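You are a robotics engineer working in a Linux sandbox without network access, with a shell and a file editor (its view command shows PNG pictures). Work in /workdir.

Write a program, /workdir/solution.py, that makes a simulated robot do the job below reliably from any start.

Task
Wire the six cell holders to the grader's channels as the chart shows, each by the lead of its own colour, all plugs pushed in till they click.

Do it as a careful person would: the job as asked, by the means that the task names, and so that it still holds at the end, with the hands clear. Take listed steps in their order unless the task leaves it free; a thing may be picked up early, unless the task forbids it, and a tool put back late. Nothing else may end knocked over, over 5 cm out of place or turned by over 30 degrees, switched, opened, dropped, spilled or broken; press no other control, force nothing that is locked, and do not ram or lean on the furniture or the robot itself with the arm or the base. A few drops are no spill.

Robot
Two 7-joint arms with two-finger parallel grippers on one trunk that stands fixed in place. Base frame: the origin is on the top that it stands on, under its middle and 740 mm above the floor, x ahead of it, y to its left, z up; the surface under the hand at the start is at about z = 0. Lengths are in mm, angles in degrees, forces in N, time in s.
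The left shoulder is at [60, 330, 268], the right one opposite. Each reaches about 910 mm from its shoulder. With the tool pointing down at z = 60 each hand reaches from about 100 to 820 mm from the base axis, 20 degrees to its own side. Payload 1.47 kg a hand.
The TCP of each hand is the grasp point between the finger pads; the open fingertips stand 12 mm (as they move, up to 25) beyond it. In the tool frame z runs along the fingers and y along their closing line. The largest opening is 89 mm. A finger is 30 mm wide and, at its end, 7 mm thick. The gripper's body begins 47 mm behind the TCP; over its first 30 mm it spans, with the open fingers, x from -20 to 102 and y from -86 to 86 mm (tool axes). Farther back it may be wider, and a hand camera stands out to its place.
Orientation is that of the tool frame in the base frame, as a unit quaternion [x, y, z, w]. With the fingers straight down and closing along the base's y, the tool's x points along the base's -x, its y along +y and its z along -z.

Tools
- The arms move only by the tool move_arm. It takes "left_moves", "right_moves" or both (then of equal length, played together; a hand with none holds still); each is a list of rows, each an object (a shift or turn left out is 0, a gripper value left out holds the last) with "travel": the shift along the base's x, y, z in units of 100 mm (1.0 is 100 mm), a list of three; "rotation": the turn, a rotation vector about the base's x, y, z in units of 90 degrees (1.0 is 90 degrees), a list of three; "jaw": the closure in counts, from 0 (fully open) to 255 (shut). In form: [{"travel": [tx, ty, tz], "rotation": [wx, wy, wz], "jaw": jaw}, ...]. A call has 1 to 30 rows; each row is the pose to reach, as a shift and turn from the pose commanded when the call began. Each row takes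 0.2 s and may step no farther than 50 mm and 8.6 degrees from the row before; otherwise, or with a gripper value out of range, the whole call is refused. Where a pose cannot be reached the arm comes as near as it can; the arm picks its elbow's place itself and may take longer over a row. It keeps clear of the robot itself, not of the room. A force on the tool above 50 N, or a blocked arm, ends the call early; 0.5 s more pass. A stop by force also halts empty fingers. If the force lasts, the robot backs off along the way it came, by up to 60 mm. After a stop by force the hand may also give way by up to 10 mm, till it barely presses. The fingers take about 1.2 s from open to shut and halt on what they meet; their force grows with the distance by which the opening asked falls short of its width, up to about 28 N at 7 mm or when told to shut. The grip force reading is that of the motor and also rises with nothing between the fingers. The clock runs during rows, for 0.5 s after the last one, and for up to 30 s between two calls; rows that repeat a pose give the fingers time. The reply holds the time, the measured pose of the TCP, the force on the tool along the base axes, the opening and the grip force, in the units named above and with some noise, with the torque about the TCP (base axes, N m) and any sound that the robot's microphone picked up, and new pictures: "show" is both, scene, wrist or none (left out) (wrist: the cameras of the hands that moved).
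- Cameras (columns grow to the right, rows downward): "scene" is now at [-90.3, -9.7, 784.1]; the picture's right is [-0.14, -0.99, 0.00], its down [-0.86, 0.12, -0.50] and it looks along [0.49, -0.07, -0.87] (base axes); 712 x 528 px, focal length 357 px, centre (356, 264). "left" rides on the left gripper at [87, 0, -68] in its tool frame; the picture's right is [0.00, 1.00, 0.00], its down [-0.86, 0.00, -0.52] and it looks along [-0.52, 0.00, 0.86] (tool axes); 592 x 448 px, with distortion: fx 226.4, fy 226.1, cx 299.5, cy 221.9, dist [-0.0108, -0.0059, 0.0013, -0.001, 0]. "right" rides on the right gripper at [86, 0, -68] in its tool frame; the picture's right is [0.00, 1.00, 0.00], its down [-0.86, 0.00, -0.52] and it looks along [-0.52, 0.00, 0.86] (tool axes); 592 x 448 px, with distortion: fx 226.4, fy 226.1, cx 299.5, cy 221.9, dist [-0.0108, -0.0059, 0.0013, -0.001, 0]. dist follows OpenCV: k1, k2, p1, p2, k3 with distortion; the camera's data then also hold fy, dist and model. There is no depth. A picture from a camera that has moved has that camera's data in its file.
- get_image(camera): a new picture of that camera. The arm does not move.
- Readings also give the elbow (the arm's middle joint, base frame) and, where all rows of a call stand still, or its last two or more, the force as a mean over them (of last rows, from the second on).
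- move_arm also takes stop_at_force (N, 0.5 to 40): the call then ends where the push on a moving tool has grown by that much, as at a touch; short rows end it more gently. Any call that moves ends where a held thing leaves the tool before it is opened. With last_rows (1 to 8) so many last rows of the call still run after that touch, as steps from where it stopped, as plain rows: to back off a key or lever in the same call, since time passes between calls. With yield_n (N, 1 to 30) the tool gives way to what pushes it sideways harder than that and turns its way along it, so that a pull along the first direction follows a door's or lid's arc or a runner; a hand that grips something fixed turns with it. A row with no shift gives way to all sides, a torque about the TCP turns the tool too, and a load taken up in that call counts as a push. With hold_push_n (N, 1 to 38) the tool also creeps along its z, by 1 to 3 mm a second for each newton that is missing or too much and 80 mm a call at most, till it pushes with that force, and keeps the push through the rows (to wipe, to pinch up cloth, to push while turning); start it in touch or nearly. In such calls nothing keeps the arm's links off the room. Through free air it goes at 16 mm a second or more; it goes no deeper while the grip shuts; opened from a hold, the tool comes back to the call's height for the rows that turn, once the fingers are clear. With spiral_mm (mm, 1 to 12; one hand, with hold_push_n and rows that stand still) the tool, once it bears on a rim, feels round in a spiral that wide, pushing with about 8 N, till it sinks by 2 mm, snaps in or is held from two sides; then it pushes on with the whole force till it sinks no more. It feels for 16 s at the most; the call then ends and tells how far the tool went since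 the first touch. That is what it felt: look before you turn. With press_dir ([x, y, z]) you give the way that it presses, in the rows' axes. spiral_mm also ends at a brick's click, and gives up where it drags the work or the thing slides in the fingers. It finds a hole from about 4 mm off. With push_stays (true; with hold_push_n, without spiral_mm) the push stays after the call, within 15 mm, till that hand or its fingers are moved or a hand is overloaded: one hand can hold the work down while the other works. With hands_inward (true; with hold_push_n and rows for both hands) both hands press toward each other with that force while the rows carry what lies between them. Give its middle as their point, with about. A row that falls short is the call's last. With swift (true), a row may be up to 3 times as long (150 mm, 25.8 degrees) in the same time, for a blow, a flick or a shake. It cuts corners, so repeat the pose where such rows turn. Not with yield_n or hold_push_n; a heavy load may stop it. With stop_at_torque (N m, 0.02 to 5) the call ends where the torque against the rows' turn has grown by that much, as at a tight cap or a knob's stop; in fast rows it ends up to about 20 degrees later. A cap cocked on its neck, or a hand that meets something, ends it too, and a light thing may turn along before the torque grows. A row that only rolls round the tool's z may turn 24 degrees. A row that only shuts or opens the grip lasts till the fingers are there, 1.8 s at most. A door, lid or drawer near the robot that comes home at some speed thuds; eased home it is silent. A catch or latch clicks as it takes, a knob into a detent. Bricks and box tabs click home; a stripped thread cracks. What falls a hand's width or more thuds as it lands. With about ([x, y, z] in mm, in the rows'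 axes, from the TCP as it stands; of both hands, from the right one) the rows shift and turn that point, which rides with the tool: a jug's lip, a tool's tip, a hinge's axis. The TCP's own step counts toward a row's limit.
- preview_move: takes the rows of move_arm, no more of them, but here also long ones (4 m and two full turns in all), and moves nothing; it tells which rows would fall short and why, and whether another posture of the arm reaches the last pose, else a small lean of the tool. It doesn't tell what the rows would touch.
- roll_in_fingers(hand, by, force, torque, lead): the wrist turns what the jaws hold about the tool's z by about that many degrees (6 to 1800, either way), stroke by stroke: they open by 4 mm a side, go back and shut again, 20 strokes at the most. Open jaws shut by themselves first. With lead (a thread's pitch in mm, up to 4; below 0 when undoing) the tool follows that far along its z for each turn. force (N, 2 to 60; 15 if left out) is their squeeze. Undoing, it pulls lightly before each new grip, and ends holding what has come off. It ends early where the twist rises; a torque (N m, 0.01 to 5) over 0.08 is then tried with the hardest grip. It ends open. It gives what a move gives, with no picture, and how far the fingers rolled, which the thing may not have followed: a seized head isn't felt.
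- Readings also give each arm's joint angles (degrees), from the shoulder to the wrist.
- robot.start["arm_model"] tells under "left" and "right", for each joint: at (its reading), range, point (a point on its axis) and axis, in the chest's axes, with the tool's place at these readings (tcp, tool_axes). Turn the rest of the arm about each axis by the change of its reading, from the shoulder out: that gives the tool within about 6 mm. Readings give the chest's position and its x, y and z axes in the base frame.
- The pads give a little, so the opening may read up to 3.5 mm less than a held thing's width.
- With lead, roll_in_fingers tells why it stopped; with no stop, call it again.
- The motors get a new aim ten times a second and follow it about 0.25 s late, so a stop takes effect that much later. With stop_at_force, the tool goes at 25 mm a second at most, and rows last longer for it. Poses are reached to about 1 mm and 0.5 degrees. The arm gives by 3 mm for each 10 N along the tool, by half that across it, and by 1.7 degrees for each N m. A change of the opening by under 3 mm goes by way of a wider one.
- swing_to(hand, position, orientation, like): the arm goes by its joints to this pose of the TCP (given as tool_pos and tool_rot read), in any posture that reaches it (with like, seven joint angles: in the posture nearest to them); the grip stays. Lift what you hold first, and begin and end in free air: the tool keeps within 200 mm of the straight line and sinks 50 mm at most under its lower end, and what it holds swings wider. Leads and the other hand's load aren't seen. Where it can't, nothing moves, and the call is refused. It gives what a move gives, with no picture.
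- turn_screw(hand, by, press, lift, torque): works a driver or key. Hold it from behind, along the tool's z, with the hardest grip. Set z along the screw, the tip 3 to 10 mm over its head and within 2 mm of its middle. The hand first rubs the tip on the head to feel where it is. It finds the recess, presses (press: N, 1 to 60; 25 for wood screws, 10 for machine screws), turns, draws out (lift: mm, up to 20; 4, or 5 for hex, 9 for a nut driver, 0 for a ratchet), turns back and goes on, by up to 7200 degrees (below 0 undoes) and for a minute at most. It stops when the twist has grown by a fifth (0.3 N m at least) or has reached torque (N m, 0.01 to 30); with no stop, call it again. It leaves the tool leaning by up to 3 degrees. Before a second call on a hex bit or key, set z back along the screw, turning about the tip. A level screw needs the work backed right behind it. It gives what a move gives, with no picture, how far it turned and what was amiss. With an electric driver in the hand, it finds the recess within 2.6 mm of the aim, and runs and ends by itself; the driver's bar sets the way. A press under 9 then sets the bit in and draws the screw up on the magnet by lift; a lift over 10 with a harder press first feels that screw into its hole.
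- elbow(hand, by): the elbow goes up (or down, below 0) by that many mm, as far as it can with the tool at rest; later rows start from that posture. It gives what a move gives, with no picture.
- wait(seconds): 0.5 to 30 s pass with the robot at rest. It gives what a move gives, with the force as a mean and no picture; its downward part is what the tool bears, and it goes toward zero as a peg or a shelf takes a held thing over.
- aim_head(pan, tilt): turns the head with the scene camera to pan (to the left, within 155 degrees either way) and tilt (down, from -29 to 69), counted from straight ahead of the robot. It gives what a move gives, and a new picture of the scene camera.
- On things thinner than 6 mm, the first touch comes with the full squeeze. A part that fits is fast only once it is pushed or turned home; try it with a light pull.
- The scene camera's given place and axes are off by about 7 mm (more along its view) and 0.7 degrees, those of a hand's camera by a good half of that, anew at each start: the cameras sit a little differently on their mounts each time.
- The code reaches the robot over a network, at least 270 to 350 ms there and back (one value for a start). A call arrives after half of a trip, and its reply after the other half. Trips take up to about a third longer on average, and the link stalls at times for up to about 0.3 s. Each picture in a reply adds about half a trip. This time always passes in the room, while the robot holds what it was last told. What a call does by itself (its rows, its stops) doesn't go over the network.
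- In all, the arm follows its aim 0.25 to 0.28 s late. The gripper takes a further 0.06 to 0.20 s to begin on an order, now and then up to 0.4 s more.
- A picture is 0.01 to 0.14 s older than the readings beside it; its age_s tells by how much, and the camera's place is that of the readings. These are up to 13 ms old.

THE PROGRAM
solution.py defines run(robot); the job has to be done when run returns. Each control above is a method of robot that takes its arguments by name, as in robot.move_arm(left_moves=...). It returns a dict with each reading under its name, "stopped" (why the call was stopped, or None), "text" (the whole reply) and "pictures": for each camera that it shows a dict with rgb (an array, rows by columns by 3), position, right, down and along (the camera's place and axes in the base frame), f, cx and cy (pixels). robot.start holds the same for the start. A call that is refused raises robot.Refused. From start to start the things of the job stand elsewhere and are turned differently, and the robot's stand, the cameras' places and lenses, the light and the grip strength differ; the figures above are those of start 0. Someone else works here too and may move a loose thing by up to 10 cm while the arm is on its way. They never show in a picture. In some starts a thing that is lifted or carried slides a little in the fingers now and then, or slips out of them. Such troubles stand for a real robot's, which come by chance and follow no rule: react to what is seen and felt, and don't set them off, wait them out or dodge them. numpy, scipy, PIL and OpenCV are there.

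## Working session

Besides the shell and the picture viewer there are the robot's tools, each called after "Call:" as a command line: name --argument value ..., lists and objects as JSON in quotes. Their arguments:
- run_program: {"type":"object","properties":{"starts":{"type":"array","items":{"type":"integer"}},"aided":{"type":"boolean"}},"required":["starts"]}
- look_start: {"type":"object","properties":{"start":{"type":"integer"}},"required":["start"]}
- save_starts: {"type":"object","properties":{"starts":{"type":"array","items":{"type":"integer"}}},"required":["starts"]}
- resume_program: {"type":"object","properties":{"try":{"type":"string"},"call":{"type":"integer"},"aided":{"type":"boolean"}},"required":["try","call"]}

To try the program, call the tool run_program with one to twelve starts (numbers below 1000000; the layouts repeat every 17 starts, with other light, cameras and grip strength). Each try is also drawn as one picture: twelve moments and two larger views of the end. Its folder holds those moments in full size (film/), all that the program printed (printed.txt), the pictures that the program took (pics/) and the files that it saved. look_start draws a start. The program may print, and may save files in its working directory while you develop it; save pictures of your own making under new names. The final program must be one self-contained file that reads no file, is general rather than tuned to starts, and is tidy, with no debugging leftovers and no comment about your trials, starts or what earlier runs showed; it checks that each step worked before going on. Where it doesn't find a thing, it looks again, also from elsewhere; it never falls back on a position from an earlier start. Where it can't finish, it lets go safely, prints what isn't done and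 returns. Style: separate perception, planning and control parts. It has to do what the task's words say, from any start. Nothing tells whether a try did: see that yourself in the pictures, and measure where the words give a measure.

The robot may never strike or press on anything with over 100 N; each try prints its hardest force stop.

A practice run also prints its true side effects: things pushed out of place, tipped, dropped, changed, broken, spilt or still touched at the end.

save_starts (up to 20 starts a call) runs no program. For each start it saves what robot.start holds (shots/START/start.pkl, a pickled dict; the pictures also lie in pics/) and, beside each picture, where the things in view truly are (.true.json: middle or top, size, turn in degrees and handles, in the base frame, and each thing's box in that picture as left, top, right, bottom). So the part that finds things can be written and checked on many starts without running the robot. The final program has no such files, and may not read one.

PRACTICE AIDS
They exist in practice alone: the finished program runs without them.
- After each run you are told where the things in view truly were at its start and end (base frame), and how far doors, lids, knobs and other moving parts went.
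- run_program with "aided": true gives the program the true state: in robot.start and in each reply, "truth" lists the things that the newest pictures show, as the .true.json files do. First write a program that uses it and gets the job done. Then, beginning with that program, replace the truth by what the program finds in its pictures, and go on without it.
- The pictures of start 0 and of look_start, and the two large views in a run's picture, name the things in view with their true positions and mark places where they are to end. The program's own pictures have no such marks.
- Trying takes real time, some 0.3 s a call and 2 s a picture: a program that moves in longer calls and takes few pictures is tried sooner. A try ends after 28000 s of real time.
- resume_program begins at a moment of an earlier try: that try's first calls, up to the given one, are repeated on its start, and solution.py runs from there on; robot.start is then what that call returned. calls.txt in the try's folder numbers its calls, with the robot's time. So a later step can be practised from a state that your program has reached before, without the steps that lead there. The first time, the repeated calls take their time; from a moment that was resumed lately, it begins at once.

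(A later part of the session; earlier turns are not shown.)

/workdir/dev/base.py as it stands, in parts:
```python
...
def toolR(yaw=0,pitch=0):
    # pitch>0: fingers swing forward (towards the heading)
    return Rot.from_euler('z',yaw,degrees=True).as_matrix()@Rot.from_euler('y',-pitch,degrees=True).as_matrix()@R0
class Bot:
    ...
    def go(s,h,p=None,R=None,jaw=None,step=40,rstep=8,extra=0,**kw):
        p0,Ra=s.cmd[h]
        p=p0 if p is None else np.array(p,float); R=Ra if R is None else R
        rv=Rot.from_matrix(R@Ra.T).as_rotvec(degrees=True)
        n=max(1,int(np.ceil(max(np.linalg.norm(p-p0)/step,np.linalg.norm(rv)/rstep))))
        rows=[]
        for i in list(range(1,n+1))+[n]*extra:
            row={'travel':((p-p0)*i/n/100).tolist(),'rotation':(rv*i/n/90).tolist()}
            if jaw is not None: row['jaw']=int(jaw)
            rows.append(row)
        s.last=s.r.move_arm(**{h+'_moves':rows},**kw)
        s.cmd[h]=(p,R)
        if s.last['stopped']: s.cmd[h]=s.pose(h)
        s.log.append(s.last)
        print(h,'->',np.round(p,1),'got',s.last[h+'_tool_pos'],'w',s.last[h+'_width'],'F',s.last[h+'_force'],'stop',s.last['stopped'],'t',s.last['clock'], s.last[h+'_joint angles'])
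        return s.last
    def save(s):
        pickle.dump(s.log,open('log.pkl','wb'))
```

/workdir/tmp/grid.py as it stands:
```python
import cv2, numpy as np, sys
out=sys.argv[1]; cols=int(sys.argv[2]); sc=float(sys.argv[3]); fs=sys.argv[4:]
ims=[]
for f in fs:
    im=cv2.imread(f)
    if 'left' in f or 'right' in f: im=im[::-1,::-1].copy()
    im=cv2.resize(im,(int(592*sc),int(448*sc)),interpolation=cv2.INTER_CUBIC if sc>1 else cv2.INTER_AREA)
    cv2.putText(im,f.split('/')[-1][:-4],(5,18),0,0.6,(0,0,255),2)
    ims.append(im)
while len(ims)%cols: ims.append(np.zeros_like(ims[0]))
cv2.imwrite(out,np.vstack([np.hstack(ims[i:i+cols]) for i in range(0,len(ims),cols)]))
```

View /workdir/tmp/a.png

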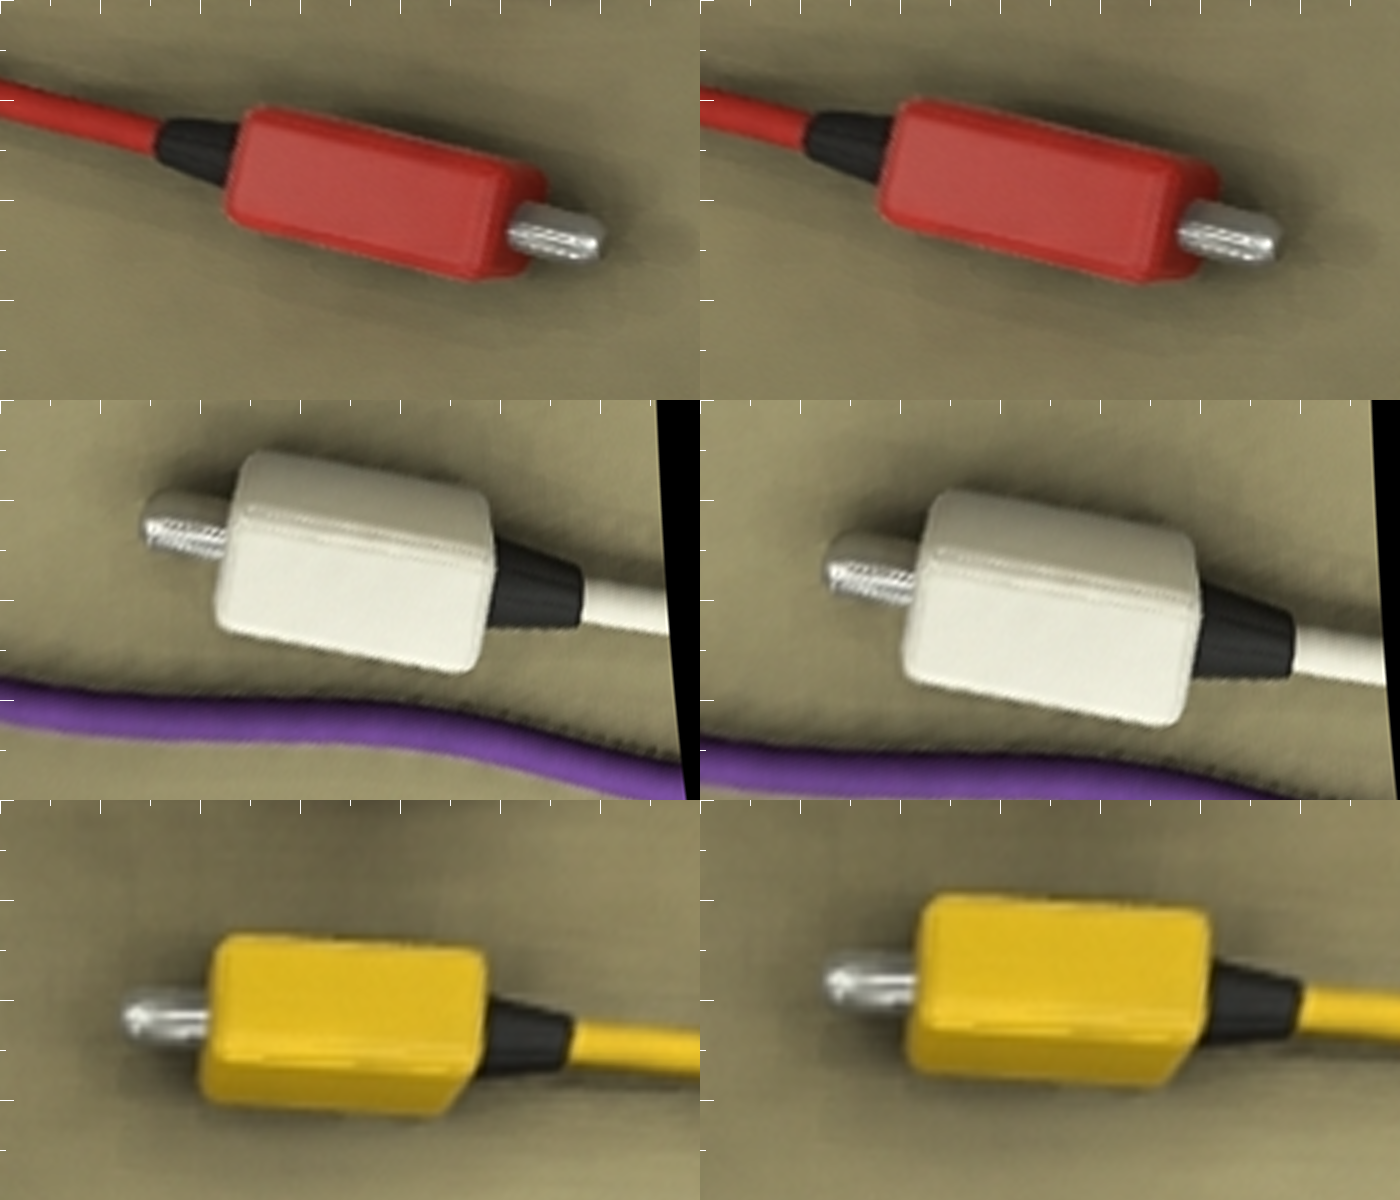

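```bash
cd /workdir; sed -i "s/, s.last\[h+'_joint angles'\])/, 'T',s.last[h+'_ft_torque'],'g',s.last[h+'_finger_force'],[l for l in s.last['text'].split('\\\\n') if not l.startswith(('left','right','chest','head','clock'))])/" dev/base.py; cat dev/base.py > solution.py; cat >> solution.py <<'E'
def run(robot):
    b=Bot(robot)
    b.go('right',[300,-480,330],toolR(0))
    b.go('left',[250,-20,60],toolR(0),jaw=215)
    b.go('left',[250,-20,40],toolR(0))
    b.go('left',[250,-20,5],toolR(0),stop_at_force=3,step=3)
    b.go('left',None,None,extra=2)
    b.go('left',[250,-20,60],toolR(0),jaw=160)
    b.go('left',[250,-20,40],toolR(0))
    b.go('left',[250,-20,5],toolR(0),stop_at_force=3,step=3)
    b.go('left',None,None,extra=2)
    b.go('left',[250,-20,100],toolR(0),jaw=160)
    a=np.radians(87); u=np.array([np.cos(a),np.sin(a),0])
    c=np.array([376,-139,0])-4*u
    b.go('left',c+[0,0,70],toolR(87),extra=2,show='wrist')
    b.go('left',c+[0,0,27],toolR(87),step=15,extra=2,show='wrist')
    b.go('left',jaw=255,extra=2,show='wrist')
    b.go('left',c+[0,0,80],extra=2,show='wrist')
    b.go('left',[400,-235.3,80],toolR(0),extra=2,show='both')
    z=27+36.1-6.5
    b.go('left',[444.7-28-5,-235.3,z],toolR(0),extra=2,show='wrist')
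    for d in np.arange(-2,15,1.0):
        r=b.go('left',[444.7-28+d,-235.3,z],toolR(0),extra=2,show='wrist' if d%4==0 else 'none')
        if abs(r['left_force'][0])>25: break
    b.go('left',jaw=170,extra=2,show='wrist')
    b.go('left',[420,-235.3,120],toolR(0),extra=2,show='both')
    b.save()
E
```

```text
(no output)
```

Call:
run_program --starts '[0]' --aided true

```text
start 0: the program ran to its end; ended at 63 s after 35 calls; force stops 0; side effects: none; picture: runs/004_start0/film.png
truly, at the start (base frame, mm): red lead middle [374.0, 93.0, 3.0]; red plug middle [319.0, -47.0, 7.0], turned 90.0 degrees; red plug middle [358.0, -56.0, 7.0], turned 74.0 degrees; white lead middle [295.0, -369.0, 3.0]; white plug middle [303.0, -219.0, 7.0], turned 101.0 degrees; white plug middle [342.0, -226.0, 7.0], turned 47.0 degrees; blue lead middle [249.0, 168.0, 3.0]; blue plug middle [171.0, 39.0, 7.0], turned 90.0 degrees; blue plug middle [208.0, 24.0, 7.0], turned 94.0 degrees; yellow lead middle [387.0, -288.0, 3.0]; yellow plug middle [376.0, -139.0, 7.0], turned 86.0 degrees; yellow plug middle [416.0, -141.0, 7.0], turned 41.0 degrees; green lead middle [235.0, 170.0, 4.0]; green plug middle [273.0, 28.0, 7.0], turned -65.0 degrees; green plug middle [311.0, 40.0, 7.0], turned 54.0 degrees; purple lead middle [261.0, -199.0, 3.0]
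truly, at the end (base frame, mm): red lead middle [374.0, 93.0, 3.0]; red plug middle [319.0, -47.0, 7.0], turned 90.0 degrees; red plug middle [358.0, -56.0, 7.0], turned 74.0 degrees; white lead middle [295.0, -369.0, 3.0]; white plug middle [303.0, -219.0, 7.0], turned 101.0 degrees; white plug middle [342.0, -226.0, 7.0], turned 41.0 degrees; blue lead middle [249.0, 168.0, 3.0]; blue plug middle [171.0, 39.0, 7.0], turned 90.0 degrees; blue plug middle [208.0, 24.0, 7.0], turned 94.0 degrees; yellow lead middle [377.0, -301.0, 8.0]; yellow plug middle [429.0, -235.0, 36.0], turned 84.0 degrees; yellow plug middle [416.0, -141.0, 7.0], turned 89.0 degrees; green lead middle [235.0, 170.0, 4.0]; green plug middle [273.0, 28.0, 7.0], turned -65.0 degrees; green plug middle [311.0, 40.0, 7.0], turned 54.0 degrees; purple lead middle [261.0, -200.0, 3.0]
t -> [ 414.7 -235.3   56.6] got [413.9, -234.1, 56.1] w 13.2 F [0.1, -0.2, 0.3] stop None t 33.9 T [-0.02, 0.02, -0.01] g 27.3 []
left -> [ 415.7 -235.3   56.6] got [414.3, -234.9, 56.8] w 13.2 F [0.4, 0.6, 0.3] stop None t 35.4 T [0.02, -0.01, 0.03] g 27.5 []
left -> [ 416.7 -235.3   56.6] got [415.5, -235.2, 56.8] w 13.2 F [-0.3, -0.3, 0.5] stop None t 36.9 T [0.0, -0.01, -0.03] g 28.1 []
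left -> [ 417.7 -235.3   56.6] got [416.5, -235.0, 56.5] w 13.2 F [-0.1, -0.3, -0.5] stop None t 38.5 T [-0.02, -0.01, 0.03] g 27.7 []
left -> [ 418.7 -235.3   56.6] got [417.4, -235.0, 56.0] w 12.9 F [0.5, 0.4, -0.5] stop None t 40.0 T [-0.03, 0.02, 0.01] g 27.5 []
left -> [ 419.7 -235.3   56.6] got [417.9, -235.0, 56.1] w 12.9 F [-1.4, 0.8, -1.6] stop None t 41.5 T [0.0, 0.06, 0.03] g 27.8 []
left -> [ 420.7 -235.3   56.6] got [418.6, -235.0, 56.0] w 12.9 F [-2.1, 0.8, -0.5] stop None t 42.9 T [0.03, 0.06, 0.0] g 28.1 []
left -> [ 421.7 -235.3   56.6] got [418.9, -235.0, 56.1] w 12.9 F [-3.2, 0.9, -1.2] stop None t 44.6 T [0.03, 0.08, 0.0] g 27.3 []
left -> [ 422.7 -235.3   56.6] got [419.6, -235.1, 56.0] w 12.9 F [-3.4, 2.0, 0.1] stop None t 46.1 T [0.06, 0.05, 0.05] g 27.7 []
left -> [ 423.7 -235.3   56.6] got [419.7, -235.1, 56.1] w 12.9 F [-4.3, 2.1, -1.0] stop None t 47.6 T [0.05, 0.09, 0.02] g 28.3 []
left -> [ 424.7 -235.3   56.6] got [420.5, -235.2, 56.0] w 12.9 F [-4.9, 1.3, -0.9] stop None t 49.1 T [0.03, 0.12, 0.08] g 28.2 []
left -> [ 425.7 -235.3   56.6] got [420.8, -235.2, 56.0] w 12.9 F [-5.5, 1.5, -0.4] stop None t 50.7 T [0.04, 0.13, 0.11] g 28.1 []
left -> [ 426.7 -235.3   56.6] got [421.1, -235.0, 56.2] w 12.9 F [-6.4, 0.8, -0.9] stop None t 52.2 T [0.05, 0.13, 0.04] g 27.8 []
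left -> [ 427.7 -235.3   56.6] got [421.4, -235.0, 56.2] w 12.9 F [-8.0, 2.3, 1.2] stop None t 53.6 T [0.04, 0.14, 0.05] g 28.2 []
left -> [ 428.7 -235.3   56.6] got [422.6, -235.0, 56.2] w 12.9 F [-9.8, 3.3, 2.2] stop None t 55.1 T [0.08, 0.16, 0.09] g 28.1 []
left -> [ 429.7 -235.3   56.6] got [424.8, -235.1, 55.9] w 13.3 F [-7.6, 5.5, 2.3] stop None t 56.7 T [0.12, 0.11, 0.15] g 27.7 []
left -> [ 430.7 -235.3   56.6] got [424.9, -235.1, 55.9] w 13.3 F [-8.1, 4.3, 1.7] stop None t 58.2 T [0.11, 0.15, 0.12] g 27.7 []
left -> [ 430.7 -235.3   56.6] got [424.9, -235.0, 55.9] w 29.9 F [0.5, 0.3, 0.0] stop None t 60.6 T [-0.02, -0.03, -0.03] g 0.1 []
left -> [ 420.  -235.3  120. ] got [417.4, -235.4, 119.0] w 29.9 F [0.7, -1.0, 0.2] stop None t 62.5 T [0.01, 0.02, 0.03] g 0.0 []
```

```bash
cd /workdir; cut -c1-260 runs/004_start0/printed.txt | head -20; ls runs/004_start0/pics | grep png | tr '\n' ' '; P=runs/004_start0/pics; python3 tmp/grid.py tmp/a.png 3 0.9 $(ls $P/*left.png | tail -n +2)
```

```text
right -> [ 300. -480.  330.] got [298.8, -479.5, 330.6] w 89.1 F [0.0, 0.0, 0.8] stop None t 3.3 T [0.01, -0.01, -0.02] g 0.0 []
left -> [250. -20.  60.] got [250.8, -19.5, 60.7] w 13.7 F [0.0, -0.4, 0.9] stop None t 5.9 T [0.04, 0.03, -0.04] g 0.0 []
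left -> [250. -20.  40.] got [251.1, -19.1, 40.9] w 13.7 F [0.1, -0.3, 0.4] stop None t 7.0 T [0.03, 0.0, -0.03] g 0.2 []
left -> [250. -20.   5.] got [250.3, -19.6, 33.5] w 13.7 F [-0.2, 1.5, 1.1] stop stopped in row 4 (left hand): the force on the tool changed by as much as was asked; the commanded pose now lies on the row's line, as far along as the tool got t 8.8 T [0.05, 0.0
left -> [250.3 -19.6  33.5] got [250.1, -19.7, 33.4] w 13.7 F [0.2, 1.1, 0.9] stop None t 10.3 T [-0.01, -0.03, -0.01] g 0.1 []
left -> [250. -20.  60.] got [250.3, -20.7, 61.1] w 33.3 F [0.8, -0.2, -0.1] stop None t 11.9 T [0.02, 0.01, 0.0] g 0.0 []
left -> [250. -20.  40.] got [251.9, -20.7, 40.7] w 33.3 F [0.5, -0.3, 0.4] stop None t 13.1 T [0.02, 0.0, 0.05] g 0.0 []
left -> [250. -20.   5.] got [251.1, -20.9, 37.4] w 33.3 F [0.2, 0.1, 0.1] stop stopped in row 3 (left hand): the force on the tool changed by as much as was asked; the commanded pose now lies on the row's line, as far along as the tool got t 14.6 T [-0.03, -0
left -> [251.1 -20.9  37.4] got [251.2, -19.8, 37.6] w 33.3 F [-0.1, -0.7, -0.2] stop None t 16.0 T [-0.01, 0.0, -0.01] g 0.1 []
left -> [250. -20. 100.] got [248.2, -18.8, 101.6] w 33.3 F [-0.6, 0.5, -0.4] stop None t 17.4 T [0.05, -0.03, 0.0] g 0.0 []
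left -> [ 375.8 -143.    70. ] got [373.9, -143.1, 70.9] w 33.3 F [0.2, -0.1, -0.1] stop None t 20.9 T [-0.01, -0.03, 0.03] g 0.1 []
left -> [ 375.8 -143.    27. ] got [373.9, -143.1, 26.8] w 33.3 F [0.5, 0.4, -0.9] stop None t 22.9 T [0.04, -0.02, -0.01] g 0.0 []
left -> [ 375.8 -143.    27. ] got [373.9, -142.9, 26.9] w 13.0 F [-0.3, -0.1, 0.3] stop None t 25.1 T [-0.03, 0.01, 0.03] g 27.9 []
left -> [ 375.8 -143.    80. ] got [374.6, -143.0, 80.6] w 13.0 F [0.1, -0.7, -1.4] stop None t 26.9 T [-0.03, -0.01, 0.0] g 28.4 []
left -> [ 400.  -235.3   80. ] got [399.6, -234.9, 79.8] w 13.2 F [0.4, 1.1, 0.4] stop None t 30.5 T [0.01, -0.02, 0.01] g 27.8 []
left -> [ 411.7 -235.3   56.6] got [410.3, -234.2, 56.1] w 13.2 F [1.3, -0.2, -0.1] stop None t 32.3 T [-0.01, -0.02, 0.0] g 28.2 []
left -> [ 414.7 -235.3   56.6] got [413.9, -234.1, 56.1] w 13.2 F [0.1, -0.2, 0.3] stop None t 33.9 T [-0.02, 0.02, -0.01] g 27.3 []
left -> [ 415.7 -235.3   56.6] got [414.3, -234.9, 56.8] w 13.2 F [0.4, 0.6, 0.3] stop None t 35.4 T [0.02, -0.01, 0.03] g 27.5 []
left -> [ 416.7 -235.3   56.6] got [415.5, -235.2, 56.8] w 13.2 F [-0.3, -0.3, 0.5] stop None t 36.9 T [0.0, -0.01, -0.03] g 28.1 []
left -> [ 417.7 -235.3   56.6] got [416.5, -235.0, 56.5] w 13.2 F [-0.1, -0.3, -0.5] stop None t 38.5 T [-0.02, -0.01, 0.03] g 27.7 []
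000_left.png 000_right.png 000_scene.png 014_left.png 015_left.png 017_left.png 018_left.png 019_left.png 019_scene.png 020_left.png 023_left.png 028_left.png 033_left.png 038_left.png 042_left.png 044_left.png 044_scene.png 
```

View /workdir/tmp/a.png

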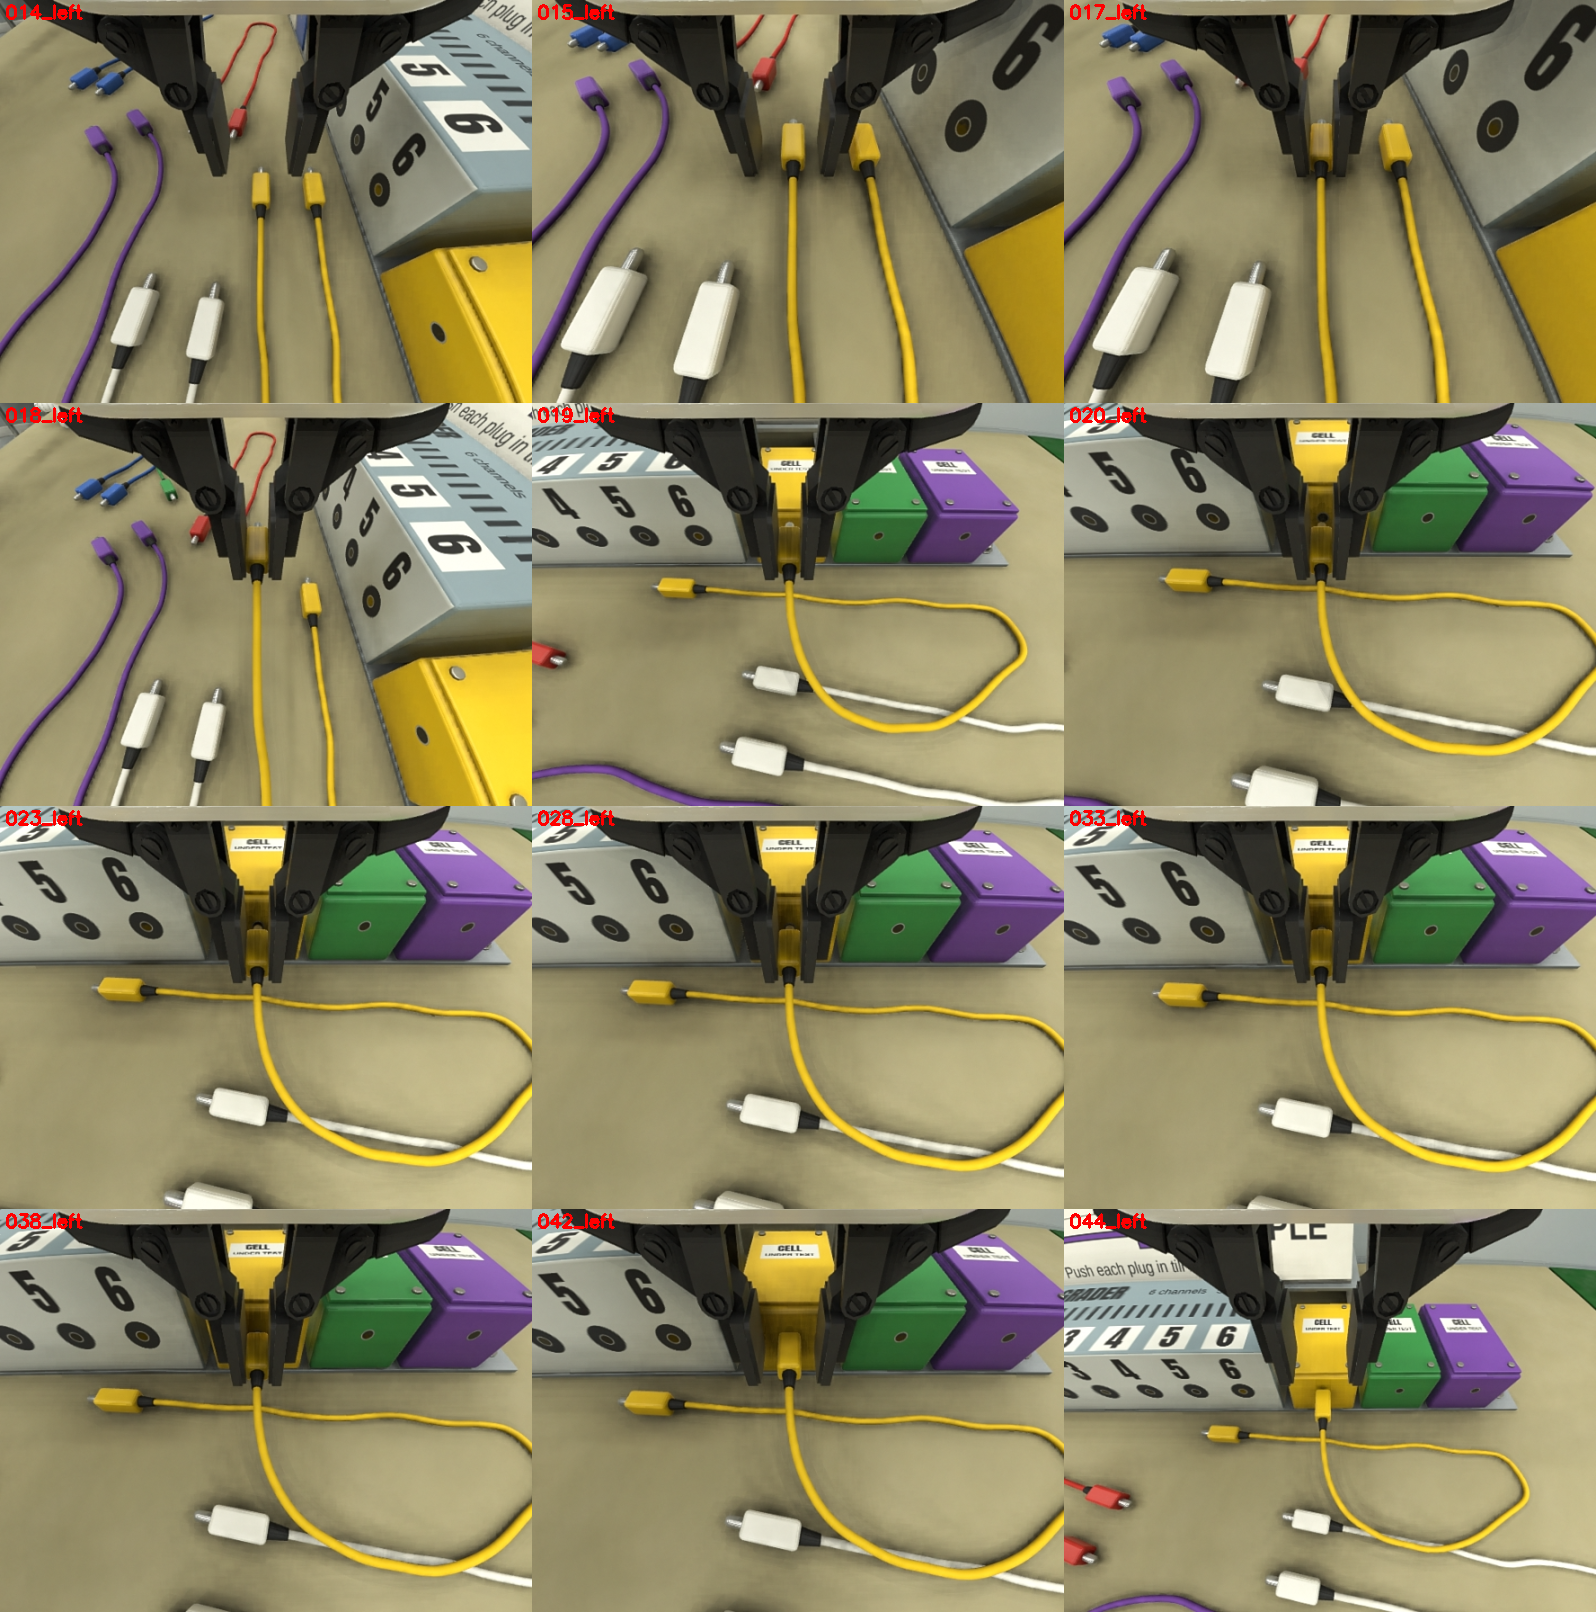

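```bash
cd /workdir; cat dev/base.py > solution.py; cat >> solution.py <<'E'
def run(robot):
    b=Bot(robot)
    z=56.6
    b.cmd['left']=(np.array([430.7,-235.3,z]),toolR(0))
    for d in np.arange(15,30,1.0):
        r=b.go('left',[444.7-28+d,-235.3,z],toolR(0),extra=2)
        if 'click' in r['text']: print(r['text']); print(r.keys())
        if abs(r['left_force'][0])>25: break
    b.go('left',extra=2,show='wrist')
    x=b.cmd['left'][0][0]
    for d in np.arange(2,24,2.0):
        r=b.go('left',[x-d,-235.3,z],toolR(0),extra=2)
    b.go('left',extra=2,show='wrist')
    b.save()
E
```

```text
(no output)
```

Call:
resume_program --try "runs/004_start0" --call 33 --aided true

```text
start 0: the program ran to its end; ended at 98 s after 28 calls; force stops 0; side effects: gr lead yellow a is still touched; picture: runs/005_start0/film.png
truly, at the start (base frame, mm): red lead middle [374.0, 93.0, 3.0]; red plug middle [319.0, -47.0, 7.0], turned 90.0 degrees; red plug middle [358.0, -56.0, 7.0], turned 74.0 degrees; white lead middle [295.0, -369.0, 3.0]; white plug middle [303.0, -219.0, 7.0], turned 101.0 degrees; white plug middle [342.0, -226.0, 7.0], turned 47.0 degrees; blue lead middle [249.0, 168.0, 3.0]; blue plug middle [171.0, 39.0, 7.0], turned 90.0 degrees; blue plug middle [208.0, 24.0, 7.0], turned 94.0 degrees; yellow lead middle [387.0, -288.0, 3.0]; yellow plug middle [376.0, -139.0, 7.0], turned 86.0 degrees; yellow plug middle [416.0, -141.0, 7.0], turned 41.0 degrees; green lead middle [235.0, 170.0, 4.0]; green plug middle [273.0, 28.0, 7.0], turned -65.0 degrees; green plug middle [311.0, 40.0, 7.0], turned 54.0 degrees; purple lead middle [261.0, -199.0, 3.0]
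truly, at the end (base frame, mm): red lead middle [374.0, 93.0, 3.0]; red plug middle [319.0, -47.0, 7.0], turned 90.0 degrees; red plug middle [358.0, -56.0, 7.0], turned 74.0 degrees; white lead middle [295.0, -369.0, 3.0]; white plug middle [303.0, -219.0, 7.0], turned 101.0 degrees; white plug middle [342.0, -226.0, 7.0], turned 47.0 degrees; blue lead middle [249.0, 168.0, 3.0]; blue plug middle [171.0, 39.0, 7.0], turned 90.0 degrees; blue plug middle [208.0, 24.0, 7.0], turned 94.0 degrees; yellow lead middle [377.0, -301.0, 8.0]; yellow plug middle [430.0, -235.0, 35.0], turned -19.0 degrees; yellow plug middle [416.0, -141.0, 7.0], turned 89.0 degrees; green lead middle [235.0, 170.0, 4.0]; green plug middle [273.0, 28.0, 7.0], turned -65.0 degrees; green plug middle [311.0, 40.0, 7.0], turned 54.0 degrees; purple lead middle [262.0, -199.0, 3.0]
35.3   56.6] got [427.2, -235.3, 56.4] w 13.1 F [-18.2, 9.7, 6.3] stop None t 70.7 T [0.24, 0.17, 0.23] g 28.2 []
left -> [ 441.7 -235.3   56.6] got [427.3, -235.4, 56.4] w 13.1 F [-20.0, 11.0, 5.4] stop None t 72.2 T [0.22, 0.17, 0.19] g 27.8 []
left -> [ 442.7 -235.3   56.6] got [427.5, -235.4, 56.2] w 13.1 F [-21.3, 12.3, 7.3] stop None t 73.6 T [0.25, 0.21, 0.25] g 27.8 []
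left -> [ 443.7 -235.3   56.6] got [427.8, -235.4, 56.1] w 13.1 F [-24.2, 13.6, 7.3] stop None t 75.1 T [0.24, 0.29, 0.27] g 27.5 []
left -> [ 444.7 -235.3   56.6] got [427.8, -235.4, 56.1] w 13.1 F [-24.1, 12.9, 7.5] stop None t 76.6 T [0.25, 0.28, 0.26] g 28.1 []
left -> [ 445.7 -235.3   56.6] got [428.1, -235.4, 56.0] w 13.1 F [-25.7, 14.1, 8.1] stop None t 78.1 T [0.33, 0.36, 0.27] g 27.6 []
left -> [ 445.7 -235.3   56.6] got [428.1, -235.4, 56.0] w 13.1 F [-25.3, 13.9, 7.5] stop None t 79.6 T [0.27, 0.37, 0.28] g 27.6 []
left -> [ 443.7 -235.3   56.6] got [428.1, -235.3, 55.9] w 13.1 F [-22.7, 11.6, 6.0] stop None t 81.2 T [0.28, 0.37, 0.26] g 27.6 []
left -> [ 441.7 -235.3   56.6] got [428.0, -235.2, 55.9] w 13.1 F [-19.4, 9.8, 5.1] stop None t 82.6 T [0.2, 0.38, 0.26] g 27.9 []
left -> [ 439.7 -235.3   56.6] got [428.0, -235.3, 55.8] w 13.1 F [-19.3, 12.4, 6.4] stop None t 84.1 T [0.24, 0.35, 0.23] g 27.9 []
left -> [ 437.7 -235.3   56.6] got [427.9, -235.1, 55.8] w 13.1 F [-14.0, 5.3, 2.4] stop None t 85.5 T [0.11, 0.32, 0.16] g 28.6 []
left -> [ 435.7 -235.3   56.6] got [427.8, -235.1, 55.7] w 13.1 F [-11.3, 4.5, 1.8] stop None t 87.0 T [0.12, 0.24, 0.14] g 28.1 []
left -> [ 433.7 -235.3   56.6] got [427.7, -235.1, 55.6] w 13.1 F [-9.2, 4.4, 1.4] stop None t 88.5 T [0.13, 0.23, 0.1] g 27.9 []
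left -> [ 431.7 -235.3   56.6] got [427.6, -235.0, 55.6] w 13.1 F [-5.5, 3.0, 0.3] stop None t 90.0 T [0.04, 0.2, 0.06] g 27.4 []
left -> [ 429.7 -235.3   56.6] got [427.5, -235.0, 55.5] w 13.1 F [-2.7, 0.0, -2.7] stop None t 91.4 T [-0.02, 0.11, 0.02] g 27.9 []
left -> [ 427.7 -235.3   56.6] got [427.4, -234.9, 55.4] w 13.1 F [1.0, -2.2, -3.9] stop None t 92.8 T [-0.05, 0.1, -0.03] g 27.7 []
left -> [ 425.7 -235.3   56.6] got [427.3, -234.9, 55.4] w 12.9 F [4.8, -3.3, -5.6] stop None t 94.3 T [-0.05, 0.04, -0.07] g 27.6 []
left -> [ 423.7 -235.3   56.6] got [427.2, -234.7, 55.4] w 12.9 F [7.9, -5.7, -7.4] stop None t 95.9 T [-0.12, 0.05, -0.14] g 27.7 []
left -> [ 423.7 -235.3   56.6] got [427.2, -234.7, 55.4] w 12.9 F [8.2, -5.2, -8.4] stop None t 97.4 T [-0.1, 0.02, -0.12] g 28.5 []
```

```bash
cd /workdir; cut -c1-260 runs/005*/printed.txt
```

```text
left -> [ 431.7 -235.3   56.6] got [425.7, -235.3, 56.6] w 13.1 F [-8.2, 3.5, 0.2] stop None t 57.5 T [0.1, 0.15, 0.07] g 28.0 []
left -> [ 432.7 -235.3   56.6] got [425.7, -235.3, 56.6] w 13.1 F [-7.8, 2.8, 1.0] stop None t 59.0 T [0.09, 0.15, 0.07] g 28.2 []
left -> [ 433.7 -235.3   56.6] got [427.0, -235.1, 56.3] w 13.1 F [-11.1, 6.3, 3.1] stop None t 60.5 T [0.12, 0.13, 0.1] g 27.5 []
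left -> [ 434.7 -235.3   56.6] got [427.0, -235.2, 56.3] w 13.1 F [-10.3, 5.9, 4.1] stop None t 61.9 T [0.13, 0.11, 0.08] g 27.8 []
left -> [ 435.7 -235.3   56.6] got [427.1, -235.2, 56.4] w 13.1 F [-13.7, 7.8, 5.0] stop None t 63.3 T [0.16, 0.14, 0.17] g 27.9 []
left -> [ 436.7 -235.3   56.6] got [427.1, -235.2, 56.4] w 13.1 F [-14.4, 7.8, 4.9] stop None t 64.8 T [0.17, 0.13, 0.17] g 27.3 []
left -> [ 437.7 -235.3   56.6] got [427.1, -235.3, 56.4] w 13.1 F [-15.0, 8.7, 5.4] stop None t 66.3 T [0.2, 0.09, 0.18] g 28.5 []
left -> [ 438.7 -235.3   56.6] got [427.1, -235.3, 56.4] w 13.1 F [-16.1, 9.8, 5.9] stop None t 67.8 T [0.19, 0.12, 0.19] g 27.6 []
left -> [ 439.7 -235.3   56.6] got [427.2, -235.3, 56.4] w 13.1 F [-18.6, 9.6, 5.8] stop None t 69.2 T [0.22, 0.13, 0.18] g 28.1 []
left -> [ 440.7 -235.3   56.6] got [427.2, -235.3, 56.4] w 13.1 F [-18.2, 9.7, 6.3] stop None t 70.7 T [0.24, 0.17, 0.23] g 28.2 []
left -> [ 441.7 -235.3   56.6] got [427.3, -235.4, 56.4] w 13.1 F [-20.0, 11.0, 5.4] stop None t 72.2 T [0.22, 0.17, 0.19] g 27.8 []
left -> [ 442.7 -235.3   56.6] got [427.5, -235.4, 56.2] w 13.1 F [-21.3, 12.3, 7.3] stop None t 73.6 T [0.25, 0.21, 0.25] g 27.8 []
left -> [ 443.7 -235.3   56.6] got [427.8, -235.4, 56.1] w 13.1 F [-24.2, 13.6, 7.3] stop None t 75.1 T [0.24, 0.29, 0.27] g 27.5 []
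left -> [ 444.7 -235.3   56.6] got [427.8, -235.4, 56.1] w 13.1 F [-24.1, 12.9, 7.5] stop None t 76.6 T [0.25, 0.28, 0.26] g 28.1 []
left -> [ 445.7 -235.3   56.6] got [428.1, -235.4, 56.0] w 13.1 F [-25.7, 14.1, 8.1] stop None t 78.1 T [0.33, 0.36, 0.27] g 27.6 []
left -> [ 445.7 -235.3   56.6] got [428.1, -235.4, 56.0] w 13.1 F [-25.3, 13.9, 7.5] stop None t 79.6 T [0.27, 0.37, 0.28] g 27.6 []
left -> [ 443.7 -235.3   56.6] got [428.1, -235.3, 55.9] w 13.1 F [-22.7, 11.6, 6.0] stop None t 81.2 T [0.28, 0.37, 0.26] g 27.6 []
left -> [ 441.7 -235.3   56.6] got [428.0, -235.2, 55.9] w 13.1 F [-19.4, 9.8, 5.1] stop None t 82.6 T [0.2, 0.38, 0.26] g 27.9 []
left -> [ 439.7 -235.3   56.6] got [428.0, -235.3, 55.8] w 13.1 F [-19.3, 12.4, 6.4] stop None t 84.1 T [0.24, 0.35, 0.23] g 27.9 []
left -> [ 437.7 -235.3   56.6] got [427.9, -235.1, 55.8] w 13.1 F [-14.0, 5.3, 2.4] stop None t 85.5 T [0.11, 0.32, 0.16] g 28.6 []
left -> [ 435.7 -235.3   56.6] got [427.8, -235.1, 55.7] w 13.1 F [-11.3, 4.5, 1.8] stop None t 87.0 T [0.12, 0.24, 0.14] g 28.1 []
left -> [ 433.7 -235.3   56.6] got [427.7, -235.1, 55.6] w 13.1 F [-9.2, 4.4, 1.4] stop None t 88.5 T [0.13, 0.23, 0.1] g 27.9 []
left -> [ 431.7 -235.3   56.6] got [427.6, -235.0, 55.6] w 13.1 F [-5.5, 3.0, 0.3] stop None t 90.0 T [0.04, 0.2, 0.06] g 27.4 []
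left -> [ 429.7 -235.3   56.6] got [427.5, -235.0, 55.5] w 13.1 F [-2.7, 0.0, -2.7] stop None t 91.4 T [-0.02, 0.11, 0.02] g 27.9 []
left -> [ 427.7 -235.3   56.6] got [427.4, -234.9, 55.4] w 13.1 F [1.0, -2.2, -3.9] stop None t 92.8 T [-0.05, 0.1, -0.03] g 27.7 []
left -> [ 425.7 -235.3   56.6] got [427.3, -234.9, 55.4] w 12.9 F [4.8, -3.3, -5.6] stop None t 94.3 T [-0.05, 0.04, -0.07] g 27.6 []
left -> [ 423.7 -235.3   56.6] got [427.2, -234.7, 55.4] w 12.9 F [7.9, -5.7, -7.4] stop None t 95.9 T [-0.12, 0.05, -0.14] g 27.7 []
left -> [ 423.7 -235.3   56.6] got [427.2, -234.7, 55.4] w 12.9 F [8.2, -5.2, -8.4] stop None t 97.4 T [-0.1, 0.02, -0.12] g 28.5 []
```

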